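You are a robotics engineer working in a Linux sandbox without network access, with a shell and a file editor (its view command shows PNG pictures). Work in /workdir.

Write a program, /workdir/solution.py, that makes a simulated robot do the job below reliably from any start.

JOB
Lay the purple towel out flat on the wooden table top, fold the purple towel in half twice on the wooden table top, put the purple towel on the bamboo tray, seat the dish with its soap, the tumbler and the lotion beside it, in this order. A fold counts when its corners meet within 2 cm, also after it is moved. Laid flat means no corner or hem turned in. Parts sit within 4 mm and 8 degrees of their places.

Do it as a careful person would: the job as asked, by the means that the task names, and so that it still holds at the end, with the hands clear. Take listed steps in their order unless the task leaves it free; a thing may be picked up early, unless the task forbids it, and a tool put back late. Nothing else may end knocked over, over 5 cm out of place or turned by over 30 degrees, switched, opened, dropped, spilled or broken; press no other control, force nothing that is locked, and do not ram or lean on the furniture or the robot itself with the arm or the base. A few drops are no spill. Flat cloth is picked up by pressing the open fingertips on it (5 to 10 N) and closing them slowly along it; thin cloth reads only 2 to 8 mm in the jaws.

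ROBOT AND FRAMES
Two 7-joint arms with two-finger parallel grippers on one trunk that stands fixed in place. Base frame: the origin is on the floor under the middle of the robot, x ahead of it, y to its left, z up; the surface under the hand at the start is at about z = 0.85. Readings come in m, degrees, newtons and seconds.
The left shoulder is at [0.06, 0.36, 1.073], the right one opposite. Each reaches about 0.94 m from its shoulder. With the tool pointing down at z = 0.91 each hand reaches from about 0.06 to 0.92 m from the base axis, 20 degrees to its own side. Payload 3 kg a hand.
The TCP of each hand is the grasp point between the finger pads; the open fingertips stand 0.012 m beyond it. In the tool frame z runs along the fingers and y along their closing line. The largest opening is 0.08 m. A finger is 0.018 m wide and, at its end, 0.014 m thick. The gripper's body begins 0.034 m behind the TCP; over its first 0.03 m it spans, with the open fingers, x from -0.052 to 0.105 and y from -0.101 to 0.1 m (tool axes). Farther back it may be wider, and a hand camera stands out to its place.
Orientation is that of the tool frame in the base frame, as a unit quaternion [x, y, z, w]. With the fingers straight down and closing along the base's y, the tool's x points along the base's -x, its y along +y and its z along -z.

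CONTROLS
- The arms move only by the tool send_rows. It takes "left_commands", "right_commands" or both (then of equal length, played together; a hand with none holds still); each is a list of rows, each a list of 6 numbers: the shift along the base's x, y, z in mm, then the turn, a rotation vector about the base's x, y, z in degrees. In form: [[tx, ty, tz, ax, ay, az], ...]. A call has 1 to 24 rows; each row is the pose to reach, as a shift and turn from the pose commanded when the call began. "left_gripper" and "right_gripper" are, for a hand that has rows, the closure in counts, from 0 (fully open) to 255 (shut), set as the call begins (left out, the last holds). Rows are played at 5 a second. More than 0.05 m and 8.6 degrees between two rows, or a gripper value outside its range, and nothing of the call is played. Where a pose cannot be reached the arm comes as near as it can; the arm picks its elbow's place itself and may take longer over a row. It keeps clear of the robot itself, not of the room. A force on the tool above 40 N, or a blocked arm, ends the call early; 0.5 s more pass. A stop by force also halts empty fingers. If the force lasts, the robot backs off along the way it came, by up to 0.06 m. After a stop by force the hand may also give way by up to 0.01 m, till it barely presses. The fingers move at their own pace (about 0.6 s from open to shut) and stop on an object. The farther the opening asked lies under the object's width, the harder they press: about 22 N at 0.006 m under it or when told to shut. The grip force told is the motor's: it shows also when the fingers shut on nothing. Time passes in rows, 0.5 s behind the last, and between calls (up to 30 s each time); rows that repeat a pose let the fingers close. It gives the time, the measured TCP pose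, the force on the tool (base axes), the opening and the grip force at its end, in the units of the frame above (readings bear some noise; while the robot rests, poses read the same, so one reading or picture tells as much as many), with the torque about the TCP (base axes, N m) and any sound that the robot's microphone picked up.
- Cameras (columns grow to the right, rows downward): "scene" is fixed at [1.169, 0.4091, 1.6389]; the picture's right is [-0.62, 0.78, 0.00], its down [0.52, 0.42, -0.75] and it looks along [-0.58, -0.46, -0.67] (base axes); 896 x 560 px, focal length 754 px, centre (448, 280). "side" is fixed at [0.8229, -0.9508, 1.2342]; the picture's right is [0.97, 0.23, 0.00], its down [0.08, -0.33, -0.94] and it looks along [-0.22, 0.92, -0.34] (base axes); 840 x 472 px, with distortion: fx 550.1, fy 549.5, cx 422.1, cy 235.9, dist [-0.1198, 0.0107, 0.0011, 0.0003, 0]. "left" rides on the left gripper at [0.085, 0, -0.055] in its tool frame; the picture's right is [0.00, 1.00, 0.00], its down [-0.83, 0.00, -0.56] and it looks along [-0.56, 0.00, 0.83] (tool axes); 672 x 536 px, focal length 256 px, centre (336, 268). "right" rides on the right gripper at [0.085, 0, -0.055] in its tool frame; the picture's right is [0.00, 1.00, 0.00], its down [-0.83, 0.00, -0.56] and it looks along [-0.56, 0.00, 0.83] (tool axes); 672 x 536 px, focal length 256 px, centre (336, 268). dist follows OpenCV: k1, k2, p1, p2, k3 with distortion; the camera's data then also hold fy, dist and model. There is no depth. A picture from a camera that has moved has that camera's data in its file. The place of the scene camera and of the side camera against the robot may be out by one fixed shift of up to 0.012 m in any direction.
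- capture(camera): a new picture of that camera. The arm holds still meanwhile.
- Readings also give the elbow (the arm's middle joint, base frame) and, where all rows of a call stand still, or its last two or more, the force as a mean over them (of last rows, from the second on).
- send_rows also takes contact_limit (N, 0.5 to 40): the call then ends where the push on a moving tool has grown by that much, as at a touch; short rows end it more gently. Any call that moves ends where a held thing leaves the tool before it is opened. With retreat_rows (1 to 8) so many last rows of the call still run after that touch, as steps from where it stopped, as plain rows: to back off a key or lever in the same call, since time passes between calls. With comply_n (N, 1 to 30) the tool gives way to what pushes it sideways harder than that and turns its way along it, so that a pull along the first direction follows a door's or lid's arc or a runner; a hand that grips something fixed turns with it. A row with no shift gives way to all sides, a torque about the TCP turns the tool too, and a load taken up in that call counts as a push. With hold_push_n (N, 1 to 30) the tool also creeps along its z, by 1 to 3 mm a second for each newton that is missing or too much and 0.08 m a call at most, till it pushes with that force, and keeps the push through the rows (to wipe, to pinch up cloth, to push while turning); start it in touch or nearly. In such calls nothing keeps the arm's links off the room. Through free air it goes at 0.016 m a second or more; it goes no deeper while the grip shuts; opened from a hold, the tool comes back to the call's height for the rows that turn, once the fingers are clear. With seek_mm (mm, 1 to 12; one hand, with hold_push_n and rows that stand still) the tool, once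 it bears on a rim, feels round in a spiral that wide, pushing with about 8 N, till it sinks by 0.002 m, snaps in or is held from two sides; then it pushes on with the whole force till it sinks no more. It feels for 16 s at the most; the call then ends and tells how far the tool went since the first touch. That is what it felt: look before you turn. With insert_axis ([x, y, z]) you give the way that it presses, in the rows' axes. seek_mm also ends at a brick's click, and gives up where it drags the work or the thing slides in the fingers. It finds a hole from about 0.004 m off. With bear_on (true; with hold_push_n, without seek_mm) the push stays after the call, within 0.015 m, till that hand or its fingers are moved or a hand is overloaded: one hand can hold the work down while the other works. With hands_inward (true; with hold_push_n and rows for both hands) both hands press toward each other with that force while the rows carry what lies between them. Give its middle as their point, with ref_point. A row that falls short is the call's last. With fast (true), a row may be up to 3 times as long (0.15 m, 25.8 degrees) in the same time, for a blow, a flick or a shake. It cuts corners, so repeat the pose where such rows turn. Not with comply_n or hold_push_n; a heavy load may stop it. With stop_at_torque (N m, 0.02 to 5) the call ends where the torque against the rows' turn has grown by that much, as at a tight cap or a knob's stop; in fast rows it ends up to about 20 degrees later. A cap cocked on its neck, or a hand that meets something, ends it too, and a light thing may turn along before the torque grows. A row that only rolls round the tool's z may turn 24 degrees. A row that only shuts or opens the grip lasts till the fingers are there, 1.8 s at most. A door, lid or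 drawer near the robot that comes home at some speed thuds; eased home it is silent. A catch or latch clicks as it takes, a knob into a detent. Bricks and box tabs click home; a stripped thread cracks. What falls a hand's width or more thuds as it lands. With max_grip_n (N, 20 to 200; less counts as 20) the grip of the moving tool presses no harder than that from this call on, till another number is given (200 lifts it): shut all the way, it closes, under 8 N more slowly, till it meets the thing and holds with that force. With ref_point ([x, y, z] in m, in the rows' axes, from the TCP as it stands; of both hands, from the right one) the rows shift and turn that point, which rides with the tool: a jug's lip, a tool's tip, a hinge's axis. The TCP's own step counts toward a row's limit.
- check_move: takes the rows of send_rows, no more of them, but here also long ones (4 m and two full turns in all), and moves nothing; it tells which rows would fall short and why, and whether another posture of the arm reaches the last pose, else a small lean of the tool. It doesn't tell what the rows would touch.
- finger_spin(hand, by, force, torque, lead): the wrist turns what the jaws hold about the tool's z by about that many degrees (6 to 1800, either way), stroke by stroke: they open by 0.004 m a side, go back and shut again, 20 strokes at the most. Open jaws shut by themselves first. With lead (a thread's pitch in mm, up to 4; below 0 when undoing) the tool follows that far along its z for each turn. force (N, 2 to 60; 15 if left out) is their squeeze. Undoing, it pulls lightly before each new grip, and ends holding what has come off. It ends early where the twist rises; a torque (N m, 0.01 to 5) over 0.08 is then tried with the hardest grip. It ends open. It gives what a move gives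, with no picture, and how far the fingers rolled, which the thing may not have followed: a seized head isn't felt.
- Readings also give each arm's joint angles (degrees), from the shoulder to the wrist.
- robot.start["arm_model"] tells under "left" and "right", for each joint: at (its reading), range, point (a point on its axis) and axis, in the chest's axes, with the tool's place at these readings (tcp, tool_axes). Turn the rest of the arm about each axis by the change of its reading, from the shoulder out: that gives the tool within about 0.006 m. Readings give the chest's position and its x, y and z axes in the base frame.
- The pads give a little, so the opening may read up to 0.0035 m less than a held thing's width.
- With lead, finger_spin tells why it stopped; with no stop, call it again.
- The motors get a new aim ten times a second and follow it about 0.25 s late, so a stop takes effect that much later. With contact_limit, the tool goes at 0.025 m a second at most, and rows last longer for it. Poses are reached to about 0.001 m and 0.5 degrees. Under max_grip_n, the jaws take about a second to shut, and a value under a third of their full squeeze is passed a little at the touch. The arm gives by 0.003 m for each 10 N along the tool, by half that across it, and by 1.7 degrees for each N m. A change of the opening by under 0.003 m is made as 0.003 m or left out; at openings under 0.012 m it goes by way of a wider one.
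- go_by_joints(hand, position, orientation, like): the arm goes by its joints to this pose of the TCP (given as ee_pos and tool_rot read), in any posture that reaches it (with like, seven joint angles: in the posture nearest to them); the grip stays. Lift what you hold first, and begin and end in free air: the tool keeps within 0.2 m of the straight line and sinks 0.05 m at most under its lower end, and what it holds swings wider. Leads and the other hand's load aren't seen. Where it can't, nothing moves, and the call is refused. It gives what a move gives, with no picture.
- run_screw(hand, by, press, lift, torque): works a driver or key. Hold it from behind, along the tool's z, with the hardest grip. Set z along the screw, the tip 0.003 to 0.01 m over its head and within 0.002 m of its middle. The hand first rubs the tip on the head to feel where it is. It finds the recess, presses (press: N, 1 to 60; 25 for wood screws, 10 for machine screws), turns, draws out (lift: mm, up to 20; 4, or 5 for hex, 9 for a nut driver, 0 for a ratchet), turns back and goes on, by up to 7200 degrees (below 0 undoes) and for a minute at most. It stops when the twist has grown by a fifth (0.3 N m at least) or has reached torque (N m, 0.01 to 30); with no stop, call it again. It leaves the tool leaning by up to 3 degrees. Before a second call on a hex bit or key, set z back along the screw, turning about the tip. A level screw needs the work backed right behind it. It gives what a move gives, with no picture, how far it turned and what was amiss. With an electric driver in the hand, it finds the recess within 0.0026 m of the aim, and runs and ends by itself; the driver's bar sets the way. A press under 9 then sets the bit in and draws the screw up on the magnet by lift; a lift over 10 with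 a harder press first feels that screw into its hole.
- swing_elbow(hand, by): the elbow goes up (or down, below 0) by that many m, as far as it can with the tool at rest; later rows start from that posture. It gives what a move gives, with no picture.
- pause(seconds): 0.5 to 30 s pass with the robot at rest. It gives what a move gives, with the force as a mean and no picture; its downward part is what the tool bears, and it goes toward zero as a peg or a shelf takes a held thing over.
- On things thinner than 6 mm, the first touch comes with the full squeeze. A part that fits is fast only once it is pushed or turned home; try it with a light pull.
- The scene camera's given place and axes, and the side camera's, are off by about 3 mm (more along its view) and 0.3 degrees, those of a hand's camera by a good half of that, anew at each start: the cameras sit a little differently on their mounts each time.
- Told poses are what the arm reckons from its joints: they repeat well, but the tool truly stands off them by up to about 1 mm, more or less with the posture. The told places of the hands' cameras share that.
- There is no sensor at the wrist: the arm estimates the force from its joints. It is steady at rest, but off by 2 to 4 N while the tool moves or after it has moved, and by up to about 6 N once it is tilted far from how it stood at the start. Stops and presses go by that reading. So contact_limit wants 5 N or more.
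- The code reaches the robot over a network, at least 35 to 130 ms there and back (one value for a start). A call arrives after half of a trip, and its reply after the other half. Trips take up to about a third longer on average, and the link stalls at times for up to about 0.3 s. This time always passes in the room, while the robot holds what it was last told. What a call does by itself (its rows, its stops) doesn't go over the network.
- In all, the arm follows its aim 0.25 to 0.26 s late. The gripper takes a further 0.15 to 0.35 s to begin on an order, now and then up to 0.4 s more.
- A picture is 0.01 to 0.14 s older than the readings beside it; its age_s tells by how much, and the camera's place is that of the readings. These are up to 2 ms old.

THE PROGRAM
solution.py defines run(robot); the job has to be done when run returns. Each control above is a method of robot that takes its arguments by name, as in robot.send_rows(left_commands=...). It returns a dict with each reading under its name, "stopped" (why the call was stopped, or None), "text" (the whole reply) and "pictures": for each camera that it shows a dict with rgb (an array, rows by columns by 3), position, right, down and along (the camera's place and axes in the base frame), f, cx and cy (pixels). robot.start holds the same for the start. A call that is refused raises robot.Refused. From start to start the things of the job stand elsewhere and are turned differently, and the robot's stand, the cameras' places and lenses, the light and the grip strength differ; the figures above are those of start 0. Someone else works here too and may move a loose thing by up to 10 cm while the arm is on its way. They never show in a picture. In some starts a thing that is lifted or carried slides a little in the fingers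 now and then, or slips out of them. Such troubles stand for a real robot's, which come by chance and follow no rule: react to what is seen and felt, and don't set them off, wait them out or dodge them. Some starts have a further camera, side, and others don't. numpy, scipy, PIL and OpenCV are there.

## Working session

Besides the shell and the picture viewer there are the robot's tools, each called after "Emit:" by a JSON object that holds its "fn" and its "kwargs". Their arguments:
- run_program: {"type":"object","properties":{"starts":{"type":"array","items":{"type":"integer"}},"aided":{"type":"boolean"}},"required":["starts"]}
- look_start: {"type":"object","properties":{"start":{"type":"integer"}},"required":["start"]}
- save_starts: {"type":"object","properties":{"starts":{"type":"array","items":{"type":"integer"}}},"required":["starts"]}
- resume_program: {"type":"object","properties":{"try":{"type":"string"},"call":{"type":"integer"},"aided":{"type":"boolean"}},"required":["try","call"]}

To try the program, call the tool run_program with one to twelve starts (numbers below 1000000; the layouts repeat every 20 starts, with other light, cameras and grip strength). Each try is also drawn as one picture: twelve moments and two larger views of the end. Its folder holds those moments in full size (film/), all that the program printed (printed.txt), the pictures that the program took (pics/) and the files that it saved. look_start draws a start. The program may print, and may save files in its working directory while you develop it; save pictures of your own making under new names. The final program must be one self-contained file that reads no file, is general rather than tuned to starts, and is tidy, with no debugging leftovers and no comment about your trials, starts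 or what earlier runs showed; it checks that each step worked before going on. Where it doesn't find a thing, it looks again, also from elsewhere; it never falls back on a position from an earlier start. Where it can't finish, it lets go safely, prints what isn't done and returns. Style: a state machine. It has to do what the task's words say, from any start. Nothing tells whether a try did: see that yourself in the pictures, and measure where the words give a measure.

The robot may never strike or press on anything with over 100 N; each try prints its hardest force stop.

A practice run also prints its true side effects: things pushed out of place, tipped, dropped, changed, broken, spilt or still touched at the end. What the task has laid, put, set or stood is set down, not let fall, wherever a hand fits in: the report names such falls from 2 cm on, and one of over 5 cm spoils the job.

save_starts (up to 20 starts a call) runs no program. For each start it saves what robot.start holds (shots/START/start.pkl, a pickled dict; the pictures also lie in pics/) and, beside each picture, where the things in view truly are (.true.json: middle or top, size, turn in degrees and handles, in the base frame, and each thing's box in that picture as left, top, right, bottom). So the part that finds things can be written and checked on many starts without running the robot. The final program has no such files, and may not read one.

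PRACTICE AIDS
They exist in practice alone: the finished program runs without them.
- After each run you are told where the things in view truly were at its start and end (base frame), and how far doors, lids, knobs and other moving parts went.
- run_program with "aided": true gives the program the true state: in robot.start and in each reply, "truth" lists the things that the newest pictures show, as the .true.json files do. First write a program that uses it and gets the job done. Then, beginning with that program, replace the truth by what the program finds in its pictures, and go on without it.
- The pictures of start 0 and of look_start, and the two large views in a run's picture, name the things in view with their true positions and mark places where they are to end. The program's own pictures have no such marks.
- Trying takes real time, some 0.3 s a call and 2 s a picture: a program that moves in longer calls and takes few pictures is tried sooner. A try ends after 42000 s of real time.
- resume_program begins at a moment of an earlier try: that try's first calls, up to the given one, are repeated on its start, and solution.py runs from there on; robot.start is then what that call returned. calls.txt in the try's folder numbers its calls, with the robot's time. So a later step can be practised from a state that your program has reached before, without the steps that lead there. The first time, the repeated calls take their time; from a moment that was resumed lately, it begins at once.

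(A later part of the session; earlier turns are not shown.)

Emit:
{"fn": "run_program", "kwargs": {"starts": [12,0,17,5,9,18,2,3,7,13,14,16], "aided": true}}

```text
start 12: the program crashed; ended at 138 s after 91 calls; force stops 0; side effects: none; picture: runs/011_start12/film.png
truly, at the start (base frame, m): purple towel middle [0.683, 0.444, 0.862], its own corners [[0.679, 0.301, 0.853], [0.686, 0.298, 0.871], [0.738, 0.576, 0.878], [0.666, 0.593, 0.853]], 31% lying open; wooden table top top [0.935, -0.1, 0.85], turned -90.0 degrees; bamboo tray top [0.815, -0.117, 0.856], turned -90.0 degrees; ribbed soap dish middle [0.617, -0.063, 0.864], turned -3.0 degrees; guest soap middle [0.611, -0.167, 0.867], turned -58.0 degrees; teal tumbler middle [0.606, -0.249, 0.894], turned -93.0 degrees; guest lotion bottle middle [0.603, -0.315, 0.894], turned -93.0 degrees; guest goods tray middle [0.61, -0.175, 0.854], turned -93.0 degrees; bamboo guest tray middle [0.815, -0.17, 0.863], turned -90.0 degrees
truly, at the end (base frame, m): purple towel middle [0.818, -0.128, 0.874], its own corners [[0.756, -0.069, 0.859], [0.745, -0.045, 0.865], [0.712, -0.077, 0.859], [0.729, -0.095, 0.87]], 24% lying open; wooden table top top [0.935, -0.1, 0.85], turned -90.0 degrees; bamboo tray top [0.815, -0.116, 0.856], turned -90.0 degrees; ribbed soap dish middle [0.617, -0.063, 0.864], turned -3.0 degrees; guest soap middle [0.611, -0.167, 0.867], turned -58.0 degrees; teal tumbler middle [0.606, -0.249, 0.894], turned -93.0 degrees; guest lotion bottle middle [0.603, -0.315, 0.894], turned -93.0 degrees; bamboo guest tray middle [0.815, -0.17, 0.863], turned -90.0 degrees; foundation brush middle [0.96, 0.357, 0.857], turned 87.0 degrees; guest goods tray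 middle [0.61, -0.175, 0.854], turned -93.0 degrees; pink tablet middle [0.88, 0.514, 0.857], turned 90.0 degrees; orange tablet middle [0.859, 0.535, 0.857], turned 90.0 degrees; powder brush middle [1.0, 0.357, 0.86], turned 94.0 degrees; tablet dish middle [0.88, 0.535, 0.857], turned 90.0 degrees; yellow tablet middle [0.901, 0.535, 0.857], turned 90.0 degrees; white tablet middle [0.88, 0.556, 0.857], turned 90.0 degrees
truly, parts that move: toothbrush button slides from 0 (shut) to 3 (open) mm: -0 at the start, -0 to -0 on the way, -0 at the end
Traceback (most recent call last):
  File "solution.py", line 292, in run
    A.move({RIGHT: Pose(bay + [0, 0.05], 0.14, -90)}); cap(A, 'TRAY2', RIGHT)
    ~~~~~~^^^^^^^^^^^^^^^^^^^^^^^^^^^^^^^^^^^^^^^^^^^
  File "solution.py", line 167, in move
    raise StepFailed(self.reply["stopped"] or "a pose was out of reach")
<run_path>.StepFailed: a pose was out of reach

start 0: the program ran to its end; ended at 121 s after 92 calls; force stops 0; side effects: none; picture: runs/011_start0/film.png
truly, at the start (base frame, m): purple towel middle [0.654, 0.28, 0.862], its own corners [[0.699, 0.144, 0.853], [0.707, 0.143, 0.871], [0.661, 0.422, 0.877], [0.587, 0.414, 0.853]], 31% lying open; wooden table top top [0.935, -0.3, 0.85], turned -90.0 degrees; bamboo tray top [0.815, -0.317, 0.856], turned -90.0 degrees; ribbed soap dish middle [0.608, -0.259, 0.864], turned 1.0 degrees; guest soap middle [0.611, -0.363, 0.867], turned -54.0 degrees; teal tumbler middle [0.613, -0.445, 0.894], turned -89.0 degrees; guest lotion bottle middle [0.591, -0.506, 0.894], turned -99.0 degrees; guest goods tray middle [0.611, -0.371, 0.854], turned -89.0 degrees; bamboo guest tray middle [0.815, -0.37, 0.863], turned -90.0 degrees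; orange tablet middle [0.859, 0.335, 0.857], turned 90.0 degrees; pink tablet middle [0.88, 0.314, 0.857], turned 90.0 degrees
truly, at the end (base frame, m): purple towel middle [0.811, -0.324, 0.87], its own corners [[0.726, -0.256, 0.859], [0.714, -0.258, 0.864], [0.711, -0.262, 0.867], [0.735, -0.28, 0.877]], 26% lying open; wooden table top top [0.935, -0.3, 0.85], turned -90.0 degrees; bamboo tray top [0.815, -0.317, 0.856], turned -90.0 degrees; ribbed soap dish middle [0.608, -0.259, 0.864], turned 1.0 degrees; guest soap middle [0.611, -0.363, 0.867], turned -54.0 degrees; teal tumbler middle [0.613, -0.445, 0.894], turned -89.0 degrees; guest lotion bottle middle [0.591, -0.506, 0.894], turned -99.0 degrees; bamboo guest tray middle [0.815, -0.37, 0.863], turned -90.0 degrees; foundation brush middle [0.96, 0.157, 0.857], turned 87.0 degrees; guest goods tray middle [0.611, -0.371, 0.854], turned -89.0 degrees; powder brush middle [1.0, 0.157, 0.86], turned 94.0 degrees; tablet dish middle [0.88, 0.335, 0.857], turned 90.0 degrees; new brush head middle [1.012, -0.05, 0.892], turned 90.0 degrees; toothbrush button middle [1.035, 0.0, 0.95], slid to -0.0 (shut 0.0, open 0.003); worn brush head middle [1.048, 0.0, 1.043], turned -90.0 degrees; electric toothbrush middle [1.05, 0.0, 0.925], turned -90.0 degrees
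truly, parts that move: toothbrush button slides from 0 (shut) to 3 (open) mm: -0 at the start, -0 to -0 on the way, -0 at the end; brush washer start button slides from 0 (shut) to 3 (open) mm: -0 at the start, -0 to -0 on the way, -0 at the end

start 17: the program ran to its end; ended at 134 s after 93 calls; force stops 0; side effects: none; picture: runs/011_start17/film.png
truly, at the start (base frame, m): purple towel middle [0.706, 0.242, 0.862], its own corners [[0.727, 0.101, 0.853], [0.734, 0.098, 0.871], [0.737, 0.382, 0.878], [0.663, 0.386, 0.853]], 31% lying open; wooden table top top [0.935, -0.25, 0.85], turned -90.0 degrees; bamboo tray top [0.815, -0.266, 0.856], turned -90.0 degrees; ribbed soap dish middle [0.62, -0.235, 0.864], turned -2.0 degrees; guest soap middle [0.617, -0.339, 0.867], turned -57.0 degrees; teal tumbler middle [0.614, -0.421, 0.894], turned -92.0 degrees; guest lotion bottle middle [0.611, -0.487, 0.894], turned -92.0 degrees; guest goods tray middle [0.616, -0.347, 0.854], turned -92.0 degrees; bamboo guest tray middle [0.815, -0.32, 0.863], turned -90.0 degrees; orange tablet middle [0.859, 0.385, 0.857], turned 90.0 degrees; pink tablet middle [0.88, 0.364, 0.857], turned 90.0 degrees
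truly, at the end (base frame, m): purple towel middle [0.81, -0.268, 0.87], its own corners [[0.728, -0.214, 0.859], [0.731, -0.183, 0.86], [0.712, -0.202, 0.86], [0.733, -0.216, 0.876]], 28% lying open; wooden table top top [0.935, -0.25, 0.85], turned -90.0 degrees; bamboo tray top [0.815, -0.266, 0.856], turned -90.0 degrees; ribbed soap dish middle [0.62, -0.235, 0.864], turned -2.0 degrees; guest soap middle [0.617, -0.339, 0.867], turned -57.0 degrees; teal tumbler middle [0.614, -0.421, 0.894], turned -92.0 degrees; guest lotion bottle middle [0.611, -0.487, 0.894], turned -92.0 degrees; bamboo guest tray middle [0.815, -0.32, 0.863], turned -90.0 degrees; foundation brush middle [0.96, 0.207, 0.857], turned 87.0 degrees; pink tablet middle [0.88, 0.364, 0.857], turned 90.0 degrees; guest goods tray middle [0.616, -0.347, 0.854], turned -92.0 degrees; orange tablet middle [0.859, 0.385, 0.857], turned 90.0 degrees; powder brush middle [1.0, 0.207, 0.86], turned 94.0 degrees; tablet dish middle [0.88, 0.385, 0.857], turned 90.0 degrees; yellow tablet middle [0.901, 0.385, 0.857], turned 90.0 degrees; white tablet middle [0.88, 0.406, 0.857], turned 90.0 degrees
truly, parts that move: toothbrush button slides from 0 (shut) to 3 (open) mm: -0 at the start, -0 to -0 on the way, -0 at the end

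start 5: the program crashed; ended at 129 s after 91 calls; force stops 0; side effects: none; picture: runs/011_start5/film.png
truly, at the start (base frame, m): purple towel middle [0.672, 0.428, 0.862], its own corners [[0.669, 0.285, 0.853], [0.676, 0.282, 0.871], [0.726, 0.561, 0.878], [0.654, 0.577, 0.853]], 31% lying open; wooden table top top [0.885, -0.1, 0.85], turned -90.0 degrees; bamboo tray top [0.765, -0.116, 0.856], turned -90.0 degrees; ribbed soap dish middle [0.546, -0.081, 0.864], turned 4.0 degrees; guest soap middle [0.554, -0.185, 0.867], turned -51.0 degrees; teal tumbler middle [0.561, -0.267, 0.894], turned -86.0 degrees; guest lotion bottle middle [0.566, -0.332, 0.894], turned -86.0 degrees; guest goods tray middle [0.555, -0.193, 0.854], turned -86.0 degrees; bamboo guest tray middle [0.765, -0.17, 0.863], turned -90.0 degrees; foundation brush middle [0.91, 0.357, 0.857], turned 87.0 degrees; orange tablet middle [0.809, 0.535, 0.857], turned 90.0 degrees; worn brush head middle [0.998, 0.2, 1.043], turned -90.0 degrees; pink tablet middle [0.83, 0.514, 0.857], turned 90.0 degrees
truly, at the end (base frame, m): purple towel middle [0.64, 0.117, 0.86], its own corners [[0.79, 0.054, 0.855], [0.766, 0.022, 0.853], [0.484, 0.097, 0.853], [0.514, 0.026, 0.853]], 43% lying open; wooden table top top [0.885, -0.1, 0.85], turned -90.0 degrees; bamboo tray top [0.765, -0.116, 0.856], turned -90.0 degrees; ribbed soap dish middle [0.546, -0.081, 0.864], turned 4.0 degrees; guest soap middle [0.554, -0.185, 0.867], turned -51.0 degrees; teal tumbler middle [0.561, -0.267, 0.894], turned -86.0 degrees; guest lotion bottle middle [0.566, -0.332, 0.894], turned -86.0 degrees; new brush head middle [0.962, 0.15, 0.892], turned 90.0 degrees; toothbrush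 button middle [0.985, 0.2, 0.95], slid to -0.0 (shut 0.0, open 0.003); pink tablet middle [0.83, 0.514, 0.857], turned 90.0 degrees; orange tablet middle [0.809, 0.535, 0.857], turned 90.0 degrees; electric toothbrush middle [1.0, 0.2, 0.925], turned -90.0 degrees; foundation brush middle [0.91, 0.357, 0.857], turned 87.0 degrees; tablet dish middle [0.83, 0.535, 0.857], turned 90.0 degrees; bamboo guest tray middle [0.765, -0.17, 0.863], turned -90.0 degrees; worn brush head middle [0.998, 0.2, 1.043], turned -90.0 degrees
truly, parts that move: toothbrush button slides from 0 (shut) to 3 (open) mm: -0 at the start, -0 to -0 on the way, -0 at the end; brush washer start button slides from 0 (shut) to 3 (open) mm: -0 at the start, -0 to -0 on the way, -0 at the end
Traceback (most recent call last):
  File "solution.py", line 278, in run
    A.move({LEFT: Pose(vec(e + 0.15, y2 + 0.2), 0.15, -90), RIGHT: Pose(g, 0.1, 90)})
    ~~~~~~^^^^^^^^^^^^^^^^^^^^^^^^^^^^^^^^^^^^^^^^^^^^^^^^^^^^^^^^^^^^^^^^^^^^^^^^^^^
  File "solution.py", line 167, in move
    raise StepFailed(self.reply["stopped"] or "a pose was out of reach")
<run_path>.StepFailed: a pose was out of reach

start 9: the program ran to its end; ended at 129 s after 92 calls; force stops 0; side effects: none; picture: runs/011_start9/film.png
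truly, at the start (base frame, m): purple towel middle [0.596, 0.427, 0.862], its own corners [[0.64, 0.291, 0.853], [0.647, 0.29, 0.871], [0.604, 0.57, 0.877], [0.53, 0.561, 0.853]], 31% lying open; wooden table top top [0.835, -0.15, 0.85], turned -90.0 degrees; bamboo tray top [0.715, -0.166, 0.856], turned -90.0 degrees; ribbed soap dish middle [0.506, -0.125, 0.864], turned -1.0 degrees; guest soap middle [0.505, -0.229, 0.867], turned -56.0 degrees; teal tumbler middle [0.504, -0.311, 0.894], turned -91.0 degrees; guest lotion bottle middle [0.503, -0.377, 0.894], turned -91.0 degrees; bamboo guest tray middle [0.715, -0.22, 0.863], turned -90.0 degrees; guest goods tray middle [0.505, -0.237, 0.854], turned -91.0 degrees; worn brush head middle [0.948, 0.15, 1.043], turned -90.0 degrees; toothbrush button middle [0.935, 0.15, 0.95], slid to -0.0 (shut 0.0, open 0.003)
truly, at the end (base frame, m): purple towel middle [0.713, -0.164, 0.875], its own corners [[0.635, -0.104, 0.859], [0.63, -0.085, 0.867], [0.617, -0.105, 0.867], [0.633, -0.129, 0.877]], 23% lying open; wooden table top top [0.835, -0.15, 0.85], turned -90.0 degrees; bamboo tray top [0.715, -0.166, 0.856], turned -90.0 degrees; ribbed soap dish middle [0.506, -0.125, 0.864], turned -1.0 degrees; guest soap middle [0.505, -0.229, 0.867], turned -56.0 degrees; teal tumbler middle [0.504, -0.311, 0.894], turned -91.0 degrees; guest lotion bottle middle [0.503, -0.377, 0.894], turned -91.0 degrees; bamboo guest tray middle [0.715, -0.22, 0.863], turned -90.0 degrees; foundation brush middle [0.86, 0.307, 0.857], turned 87.0 degrees; pink tablet middle [0.78, 0.464, 0.857], turned 90.0 degrees; orange tablet middle [0.759, 0.485, 0.857], turned 90.0 degrees; guest goods tray middle [0.505, -0.237,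 0.854], turned -91.0 degrees; powder brush middle [0.9, 0.307, 0.86], turned 94.0 degrees; tablet dish middle [0.78, 0.485, 0.857], turned 90.0 degrees; yellow tablet middle [0.801, 0.485, 0.857], turned 90.0 degrees; white tablet middle [0.78, 0.506, 0.857], turned 90.0 degrees
truly, parts that move: toothbrush button slides from 0 (shut) to 3 (open) mm: -0 at the start, -0 to -0 on the way, -0 at the end

start 18: the program ran to its end; ended at 156 s after 111 calls; force stops 0; side effects: none; picture: runs/011_start18/film.png
truly, at the start (base frame, m): purple towel middle [0.548, 0.47, 0.862], its own corners [[0.604, 0.338, 0.853], [0.611, 0.338, 0.871], [0.543, 0.613, 0.877], [0.471, 0.598, 0.853]], 31% lying open; wooden table top top [0.785, -0.1, 0.85], turned -90.0 degrees; bamboo tray top [0.665, -0.116, 0.856], turned -90.0 degrees; ribbed soap dish middle [0.459, -0.057, 0.864], turned -4.0 degrees; guest soap middle [0.453, -0.16, 0.867], turned -59.0 degrees; teal tumbler middle [0.447, -0.242, 0.894], turned -94.0 degrees; guest lotion bottle middle [0.443, -0.308, 0.894], turned -94.0 degrees; bamboo guest tray middle [0.665, -0.17, 0.863], turned -90.0 degrees; guest goods tray middle [0.452, -0.168, 0.854], turned -94.0 degrees; orange tablet middle [0.709, 0.535, 0.857], turned 90.0 degrees; pink tablet middle [0.73, 0.514, 0.857], turned 90.0 degrees; foundation brush middle [0.81, 0.357, 0.857], turned 87.0 degrees; tablet dish middle [0.73, 0.535, 0.857], turned 90.0 degrees
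truly, at the end (base frame, m): purple towel middle [0.654, -0.061, 0.873], its own corners [[0.615, -0.188, 0.859], [0.606, -0.188, 0.859], [0.617, 0.084, 0.853], [0.553, 0.039, 0.853]], 36% lying open; wooden table top top [0.785, -0.1, 0.85], turned -90.0 degrees; bamboo tray top [0.665, -0.116, 0.856], turned -90.0 degrees; ribbed soap dish middle [0.459, -0.057, 0.864], turned -4.0 degrees; guest soap middle [0.453, -0.16, 0.867], turned -59.0 degrees; teal tumbler middle [0.447, -0.242, 0.894], turned -94.0 degrees; guest lotion bottle middle [0.443, -0.308, 0.894], turned -94.0 degrees; bamboo guest tray middle [0.665, -0.17, 0.863], turned -90.0 degrees; foundation brush middle [0.81, 0.357, 0.857], turned 87.0 degrees; pink tablet middle [0.73, 0.514, 0.857], turned 90.0 degrees; guest goods tray middle [0.452, -0.168, 0.854], turned -94.0 degrees; orange tablet middle [0.709, 0.535, 0.857], turned 90.0 degrees; powder brush middle [0.85, 0.357, 0.86], turned 94.0 degrees; tablet dish middle [0.73, 0.535, 0.857], turned 90.0 degrees; yellow tablet middle [0.751, 0.535, 0.857], turned 90.0 degrees; white tablet middle [0.73, 0.556, 0.857], turned 90.0 degrees
truly, parts that move: toothbrush button slides from 0 (shut) to 3 (open) mm: -0 at the start, -0 to -0 on the way, -0 at the end

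start 2: the program ran to its end; ended at 153 s after 105 calls; force stops 0; side effects: none; picture: runs/011_start2/film.png
truly, at the start (base frame, m): purple towel middle [0.507, 0.228, 0.862], its own corners [[0.495, 0.086, 0.853], [0.501, 0.082, 0.871], [0.569, 0.357, 0.877], [0.498, 0.378, 0.853]], 31% lying open; wooden table top top [0.785, -0.3, 0.85], turned -90.0 degrees; bamboo tray top [0.665, -0.316, 0.856], turned -90.0 degrees; ribbed soap dish middle [0.46, -0.247, 0.864], turned 1.0 degrees; guest soap middle [0.462, -0.351, 0.867], turned -54.0 degrees; teal tumbler middle [0.447, -0.441, 0.894], turned 179.0 degrees; guest lotion bottle middle [0.465, -0.499, 0.894], turned -89.0 degrees; guest goods tray middle [0.462, -0.359, 0.854], turned -89.0 degrees; worn brush head middle [0.898, 0.0, 1.043], turned -90.0 degrees; bamboo guest tray middle [0.665, -0.37, 0.863], turned -90.0 degrees; toothbrush button middle [0.885, 0.0, 0.95], slid to -0.0 (shut 0.0, open 0.003); foundation brush middle [0.81, 0.157, 0.857], turned 87.0 degrees; electric toothbrush middle [0.9, 0.0, 0.925], turned -90.0 degrees; powder brush middle [0.85, 0.157, 0.86], turned 94.0 degrees; new brush head middle [0.862, -0.05, 0.892], turned 90.0 degrees; pink tablet middle [0.73, 0.314, 0.857], turned 90.0 degrees
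truly, at the end (base frame, m): purple towel middle [0.658, -0.262, 0.87], its own corners [[0.626, -0.327, 0.859], [0.576, -0.367, 0.859], [0.651, -0.09, 0.853], [0.526, -0.224, 0.853]], 44% lying open; wooden table top top [0.785, -0.3, 0.85], turned -90.0 degrees; bamboo tray top [0.665, -0.316, 0.856], turned -90.0 degrees; ribbed soap dish middle [0.46, -0.247, 0.864], turned 1.0 degrees; guest soap middle [0.462, -0.351, 0.867], turned -54.0 degrees; teal tumbler middle [0.447, -0.441, 0.894], turned 179.0 degrees; guest lotion bottle middle [0.465, -0.499, 0.894], turned -89.0 degrees; bamboo guest tray middle [0.665, -0.37, 0.863], turned -90.0 degrees; foundation brush middle [0.81, 0.157, 0.857], turned 87.0 degrees; guest goods tray middle [0.462, -0.359, 0.854], turned -89.0 degrees; pink tablet middle [0.73, 0.314, 0.857], turned 90.0 degrees; orange tablet middle [0.709, 0.335, 0.857], turned 90.0 degrees; powder brush middle [0.85, 0.157, 0.86], turned 94.0 degrees; tablet dish middle [0.73, 0.335, 0.857], turned 90.0 degrees; yellow tablet middle [0.751, 0.335, 0.857], turned 90.0 degrees; white tablet middle [0.73, 0.356, 0.857], turned 90.0 degrees
truly, parts that move: toothbrush button slides from 0 (shut) to 3 (open) mm: -0 at the start, -0 to -0 on the way, -0 at the end

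start 3: the program ran to its end; ended at 134 s after 93 calls; force stops 0; side effects: none; picture: runs/011_start3/film.png
truly, at the start (base frame, m): purple towel middle [0.565, 0.33, 0.862], its own corners [[0.61, 0.194, 0.853], [0.617, 0.193, 0.871], [0.572, 0.473, 0.877], [0.498, 0.464, 0.853]], 31% lying open; wooden table top top [0.835, -0.2, 0.85], turned -90.0 degrees; bamboo tray top [0.715, -0.216, 0.856], turned -90.0 degrees; ribbed soap dish middle [0.519, -0.174, 0.864], turned -2.0 degrees; guest soap middle [0.515, -0.278, 0.867], turned -57.0 degrees; teal tumbler middle [0.512, -0.36, 0.894], turned -92.0 degrees; guest lotion bottle middle [0.51, -0.426, 0.894], turned -92.0 degrees; guest goods tray middle [0.515, -0.286, 0.854], turned -92.0 degrees; bamboo guest tray middle [0.715, -0.27, 0.863], turned -90.0 degrees; worn brush head middle [0.948, 0.1, 1.043], turned -90.0 degrees; toothbrush button middle [0.935, 0.1, 0.95], slid to -0.0 (shut 0.0, open 0.003); foundation brush middle [0.86, 0.257, 0.857], turned 87.0 degrees; pink tablet middle [0.78, 0.414, 0.857], turned 90.0 degrees; powder brush middle [0.9, 0.257, 0.86], turned 94.0 degrees; electric toothbrush middle [0.95, 0.1, 0.925], turned -90.0 degrees; orange tablet middle [0.759, 0.435, 0.857], turned 90.0 degrees
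truly, at the end (base frame, m): purple towel middle [0.711, -0.213, 0.874], its own corners [[0.644, -0.16, 0.859], [0.628, -0.151, 0.861], [0.611, -0.15, 0.859], [0.629, -0.168, 0.875]], 24% lying open; wooden table top top [0.835, -0.2, 0.85], turned -90.0 degrees; bamboo tray top [0.715, -0.216, 0.856], turned -90.0 degrees; ribbed soap dish middle [0.519, -0.174, 0.864], turned -2.0 degrees; guest soap middle [0.515, -0.278, 0.867], turned -57.0 degrees; teal tumbler middle [0.512, -0.36, 0.894], turned -92.0 degrees; guest lotion bottle middle [0.51, -0.426, 0.894], turned -92.0 degrees; bamboo guest tray middle [0.715, -0.27, 0.863], turned -90.0 degrees; foundation brush middle [0.86, 0.257, 0.857], turned 87.0 degrees; pink tablet middle [0.78, 0.414, 0.857], turned 90.0 degrees; guest goods tray middle [0.515, -0.286, 0.854], turned -92.0 degrees; orange tablet middle [0.759, 0.435, 0.857], turned 90.0 degrees; powder brush middle [0.9, 0.257, 0.86], turned 94.0 degrees; tablet dish middle [0.78, 0.435, 0.857], turned 90.0 degrees; yellow tablet middle [0.801, 0.435, 0.857], turned 90.0 degrees; white tablet middle [0.78, 0.456, 0.857], turned 90.0 degrees
truly, parts that move: toothbrush button slides from 0 (shut) to 3 (open) mm: -0 at the start, -0 to -0 on the way, -0 at the end

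start 7: the program ran to its end; ended at 131 s after 92 calls; force stops 0; side effects: none; picture: runs/011_start7/film.png
truly, at the start (base frame, m): purple towel middle [0.584, 0.321, 0.862], its own corners [[0.658, 0.198, 0.853], [0.665, 0.199, 0.871], [0.56, 0.462, 0.877], [0.49, 0.437, 0.853]], 31% lying open; wooden table top top [0.835, -0.25, 0.85], turned -90.0 degrees; bamboo tray top [0.715, -0.266, 0.856], turned -90.0 degrees; ribbed soap dish middle [0.494, -0.233, 0.864], turned 3.0 degrees; guest soap middle [0.501, -0.337, 0.867], turned -52.0 degrees; teal tumbler middle [0.506, -0.419, 0.894], turned -87.0 degrees; guest lotion bottle middle [0.51, -0.484, 0.894], turned -87.0 degrees; guest goods tray middle [0.501, -0.345, 0.854], turned -87.0 degrees; bamboo guest tray middle [0.715, -0.32, 0.863], turned -90.0 degrees; orange tablet middle [0.759, 0.385, 0.857], turned 90.0 degrees; pink tablet middle [0.78, 0.364, 0.857], turned 90.0 degrees
truly, at the end (base frame, m): purple towel middle [0.712, -0.273, 0.872], its own corners [[0.636, -0.2, 0.859], [0.638, -0.182, 0.866], [0.619, -0.211, 0.864], [0.637, -0.227, 0.877]], 26% lying open; wooden table top top [0.835, -0.25, 0.85], turned -90.0 degrees; bamboo tray top [0.715, -0.266, 0.856], turned -90.0 degrees; ribbed soap dish middle [0.494, -0.233, 0.864], turned 3.0 degrees; guest soap middle [0.501, -0.337, 0.867], turned -52.0 degrees; teal tumbler middle [0.506, -0.419, 0.894], turned -87.0 degrees; guest lotion bottle middle [0.51, -0.484, 0.894], turned -87.0 degrees; bamboo guest tray middle [0.715, -0.32, 0.863], turned -90.0 degrees; foundation brush middle [0.86, 0.207, 0.857], turned 87.0 degrees; pink tablet middle [0.78, 0.364, 0.857], turned 90.0 degrees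; orange tablet middle [0.759, 0.385, 0.857], turned 90.0 degrees; guest goods tray middle [0.501, -0.345, 0.854], turned -87.0 degrees; powder brush middle [0.9, 0.207, 0.86], turned 94.0 degrees; tablet dish middle [0.78, 0.385, 0.857], turned 90.0 degrees; white tablet middle [0.78, 0.406, 0.857], turned 90.0 degrees; toothbrush button middle [0.935, 0.05, 0.95], slid to -0.0 (shut 0.0, open 0.003)
truly, parts that move: toothbrush button slides from 0 (shut) to 3 (open) mm: -0 at the start, -0 to -0 on the way, -0 at the end

start 13: the program ran to its end; ended at 113 s after 85 calls; force stops 0; side effects: none; picture: runs/011_start13/film.png
truly, at the start (base frame, m): purple towel middle [0.53, 0.363, 0.862], its own corners [[0.511, 0.222, 0.853], [0.517, 0.217, 0.871], [0.599, 0.489, 0.877], [0.529, 0.513, 0.853]], 31% lying open; wooden table top top [0.785, -0.2, 0.85], turned -90.0 degrees; bamboo tray top [0.665, -0.217, 0.856], turned -90.0 degrees; ribbed soap dish middle [0.443, -0.162, 0.864], turned 2.0 degrees; guest soap middle [0.44, -0.243, 0.867], turned 98.0 degrees; teal tumbler middle [0.449, -0.348, 0.894], turned -88.0 degrees; guest lotion bottle middle [0.444, -0.42, 0.894], turned -165.0 degrees; worn brush head middle [0.898, 0.1, 1.043], turned -90.0 degrees; toothbrush button middle [0.885, 0.1, 0.95], slid to -0.0 (shut 0.0, open 0.003); foundation brush middle [0.81, 0.257, 0.857], turned 87.0 degrees; electric toothbrush middle [0.9, 0.1, 0.925], turned -90.0 degrees; new brush head middle [0.862, 0.05, 0.892], turned 90.0 degrees; powder brush middle [0.85, 0.257, 0.86], turned 94.0 degrees; guest goods tray middle [0.447, -0.274, 0.854], turned -88.0 degrees; pink tablet middle [0.73, 0.414, 0.857], turned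 90.0 degrees; bamboo guest tray middle [0.665, -0.27, 0.863], turned -90.0 degrees
truly, at the end (base frame, m): purple towel middle [0.664, -0.229, 0.875], its own corners [[0.58, -0.184, 0.859], [0.6, -0.147, 0.861], [0.575, -0.168, 0.861], [0.599, -0.166, 0.874]], 23% lying open; wooden table top top [0.785, -0.2, 0.85], turned -90.0 degrees; bamboo tray top [0.665, -0.217, 0.856], turned -90.0 degrees; ribbed soap dish middle [0.443, -0.162, 0.864], turned 2.0 degrees; guest soap middle [0.44, -0.243, 0.867], turned 98.0 degrees; teal tumbler middle [0.449, -0.348, 0.894], turned -88.0 degrees; guest lotion bottle middle [0.444, -0.42, 0.894], turned -165.0 degrees; bamboo guest tray middle [0.665, -0.27, 0.863], turned -90.0 degrees; foundation brush middle [0.81, 0.257, 0.857], turned 87.0 degrees; guest goods tray middle [0.447, -0.274, 0.854], turned -88.0 degrees; powder brush middle [0.85, 0.257, 0.86], turned 94.0 degrees; tablet dish middle [0.73, 0.435, 0.857], turned 90.0 degrees; new brush head middle [0.862, 0.05, 0.892], turned 90.0 degrees; worn brush head middle [0.898, 0.1, 1.043], turned -90.0 degrees; electric toothbrush middle [0.9, 0.1, 0.925], turned -90.0 degrees; battery tester button middle [0.978, -0.104, 0.874], slid to -0.0 (shut 0.0, open 0.003)
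truly, parts that move: toothbrush button slides from 0 (shut) to 3 (open) mm: -0 at the start, -0 to -0 on the way, -0 at the end; brush washer start button slides from 0 (shut) to 3 (open) mm: -0 at the start, -0 to -0 on the way, -0 at the end; battery tester button slides from 0 (shut) to 3 (open) mm: -0 at the start, -0 to -0 on the way, -0 at the end

start 14: the program ran to its end; ended at 143 s after 105 calls; force stops 0; side effects: none; picture: runs/011_start14/film.png
truly, at the start (base frame, m): purple towel middle [0.607, 0.227, 0.862], its own corners [[0.652, 0.091, 0.853], [0.659, 0.09, 0.871], [0.614, 0.369, 0.877], [0.54, 0.361, 0.853]], 31% lying open; wooden table top top [0.885, -0.25, 0.85], turned -90.0 degrees; bamboo tray top [0.765, -0.267, 0.856], turned -90.0 degrees; ribbed soap dish middle [0.545, -0.21, 0.864], turned 2.0 degrees; guest soap middle [0.549, -0.314, 0.867], turned -53.0 degrees; teal tumbler middle [0.552, -0.396, 0.894], turned -88.0 degrees; guest lotion bottle middle [0.554, -0.461, 0.894], turned -88.0 degrees; guest goods tray middle [0.549, -0.322, 0.854], turned -88.0 degrees; bamboo guest tray middle [0.765, -0.32, 0.863], turned -90.0 degrees
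truly, at the end (base frame, m): purple towel middle [0.745, -0.217, 0.871], its own corners [[0.708, -0.3, 0.864], [0.703, -0.296, 0.861], [0.746, -0.045, 0.853], [0.601, -0.165, 0.853]], 44% lying open; wooden table top top [0.885, -0.25, 0.85], turned -90.0 degrees; bamboo tray top [0.765, -0.267, 0.856], turned -90.0 degrees; ribbed soap dish middle [0.545, -0.21, 0.864], turned 2.0 degrees; guest soap middle [0.549, -0.314, 0.867], turned -53.0 degrees; teal tumbler middle [0.552, -0.396, 0.894], turned -88.0 degrees; guest lotion bottle middle [0.554, -0.461, 0.894], turned -88.0 degrees; bamboo guest tray middle [0.765, -0.32, 0.863], turned -90.0 degrees; foundation brush middle [0.91, 0.207, 0.857], turned 87.0 degrees; pink tablet middle [0.83, 0.364, 0.857], turned 90.0 degrees; guest goods tray middle [0.549, -0.322, 0.854], turned -88.0 degrees; orange tablet middle [0.809, 0.385, 0.857], turned 90.0 degrees; powder brush middle [0.95, 0.207, 0.86], turned 94.0 degrees; tablet dish middle [0.83, 0.385, 0.857], turned 90.0 degrees; yellow tablet middle [0.851, 0.385, 0.857], turned 90.0 degrees; white tablet middle [0.83, 0.406, 0.857], turned 90.0 degrees
truly, parts that move: toothbrush button slides from 0 (shut) to 3 (open) mm: -0 at the start, -0 to -0 on the way, -0 at the end

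start 16: the program ran to its end; ended at 133 s after 93 calls; force stops 0; side effects: none; picture: runs/011_start16/film.png
truly, at the start (base frame, m): purple towel middle [0.628, 0.323, 0.862], its own corners [[0.635, 0.181, 0.853], [0.642, 0.177, 0.871], [0.673, 0.459, 0.878], [0.599, 0.47, 0.853]], 31% lying open; wooden table top top [0.885, -0.15, 0.85], turned -90.0 degrees; bamboo tray top [0.765, -0.166, 0.856], turned -90.0 degrees; ribbed soap dish middle [0.552, -0.128, 0.864], turned -2.0 degrees; guest soap middle [0.548, -0.232, 0.867], turned -57.0 degrees; teal tumbler middle [0.544, -0.314, 0.894], turned -92.0 degrees; guest lotion bottle middle [0.542, -0.38, 0.894], turned -92.0 degrees; guest goods tray middle [0.547, -0.24, 0.854], turned -92.0 degrees; bamboo guest tray middle [0.765, -0.22, 0.863], turned -90.0 degrees
truly, at the end (base frame, m): purple towel middle [0.763, -0.178, 0.876], its own corners [[0.685, -0.148, 0.859], [0.682, -0.104, 0.861], [0.66, -0.129, 0.859], [0.678, -0.145, 0.875]], 22% lying open; wooden table top top [0.885, -0.15, 0.85], turned -90.0 degrees; bamboo tray top [0.765, -0.166, 0.856], turned -90.0 degrees; ribbed soap dish middle [0.552, -0.128, 0.864], turned -2.0 degrees; guest soap middle [0.548, -0.232, 0.867], turned -57.0 degrees; teal tumbler middle [0.544, -0.314, 0.894], turned -92.0 degrees; guest lotion bottle middle [0.542, -0.38, 0.894], turned -92.0 degrees; bamboo guest tray middle [0.765, -0.22, 0.863], turned -90.0 degrees; foundation brush middle [0.91, 0.307, 0.857], turned 87.0 degrees; pink tablet middle [0.83, 0.464, 0.857], turned 90.0 degrees; orange tablet middle [0.809, 0.485, 0.857], turned 90.0 degrees; powder brush middle [0.95, 0.307, 0.86], turned 94.0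 degrees; guest goods tray middle [0.547, -0.24, 0.854], turned -92.0 degrees; tablet dish middle [0.83, 0.485, 0.857], turned 90.0 degrees; yellow tablet middle [0.851, 0.485, 0.857], turned 90.0 degrees; white tablet middle [0.83, 0.506, 0.857], turned 90.0 degrees
truly, parts that move: toothbrush button slides from 0 (shut) to 3 (open) mm: -0 at the start, -0 to -0 on the way, -0 at the end
```

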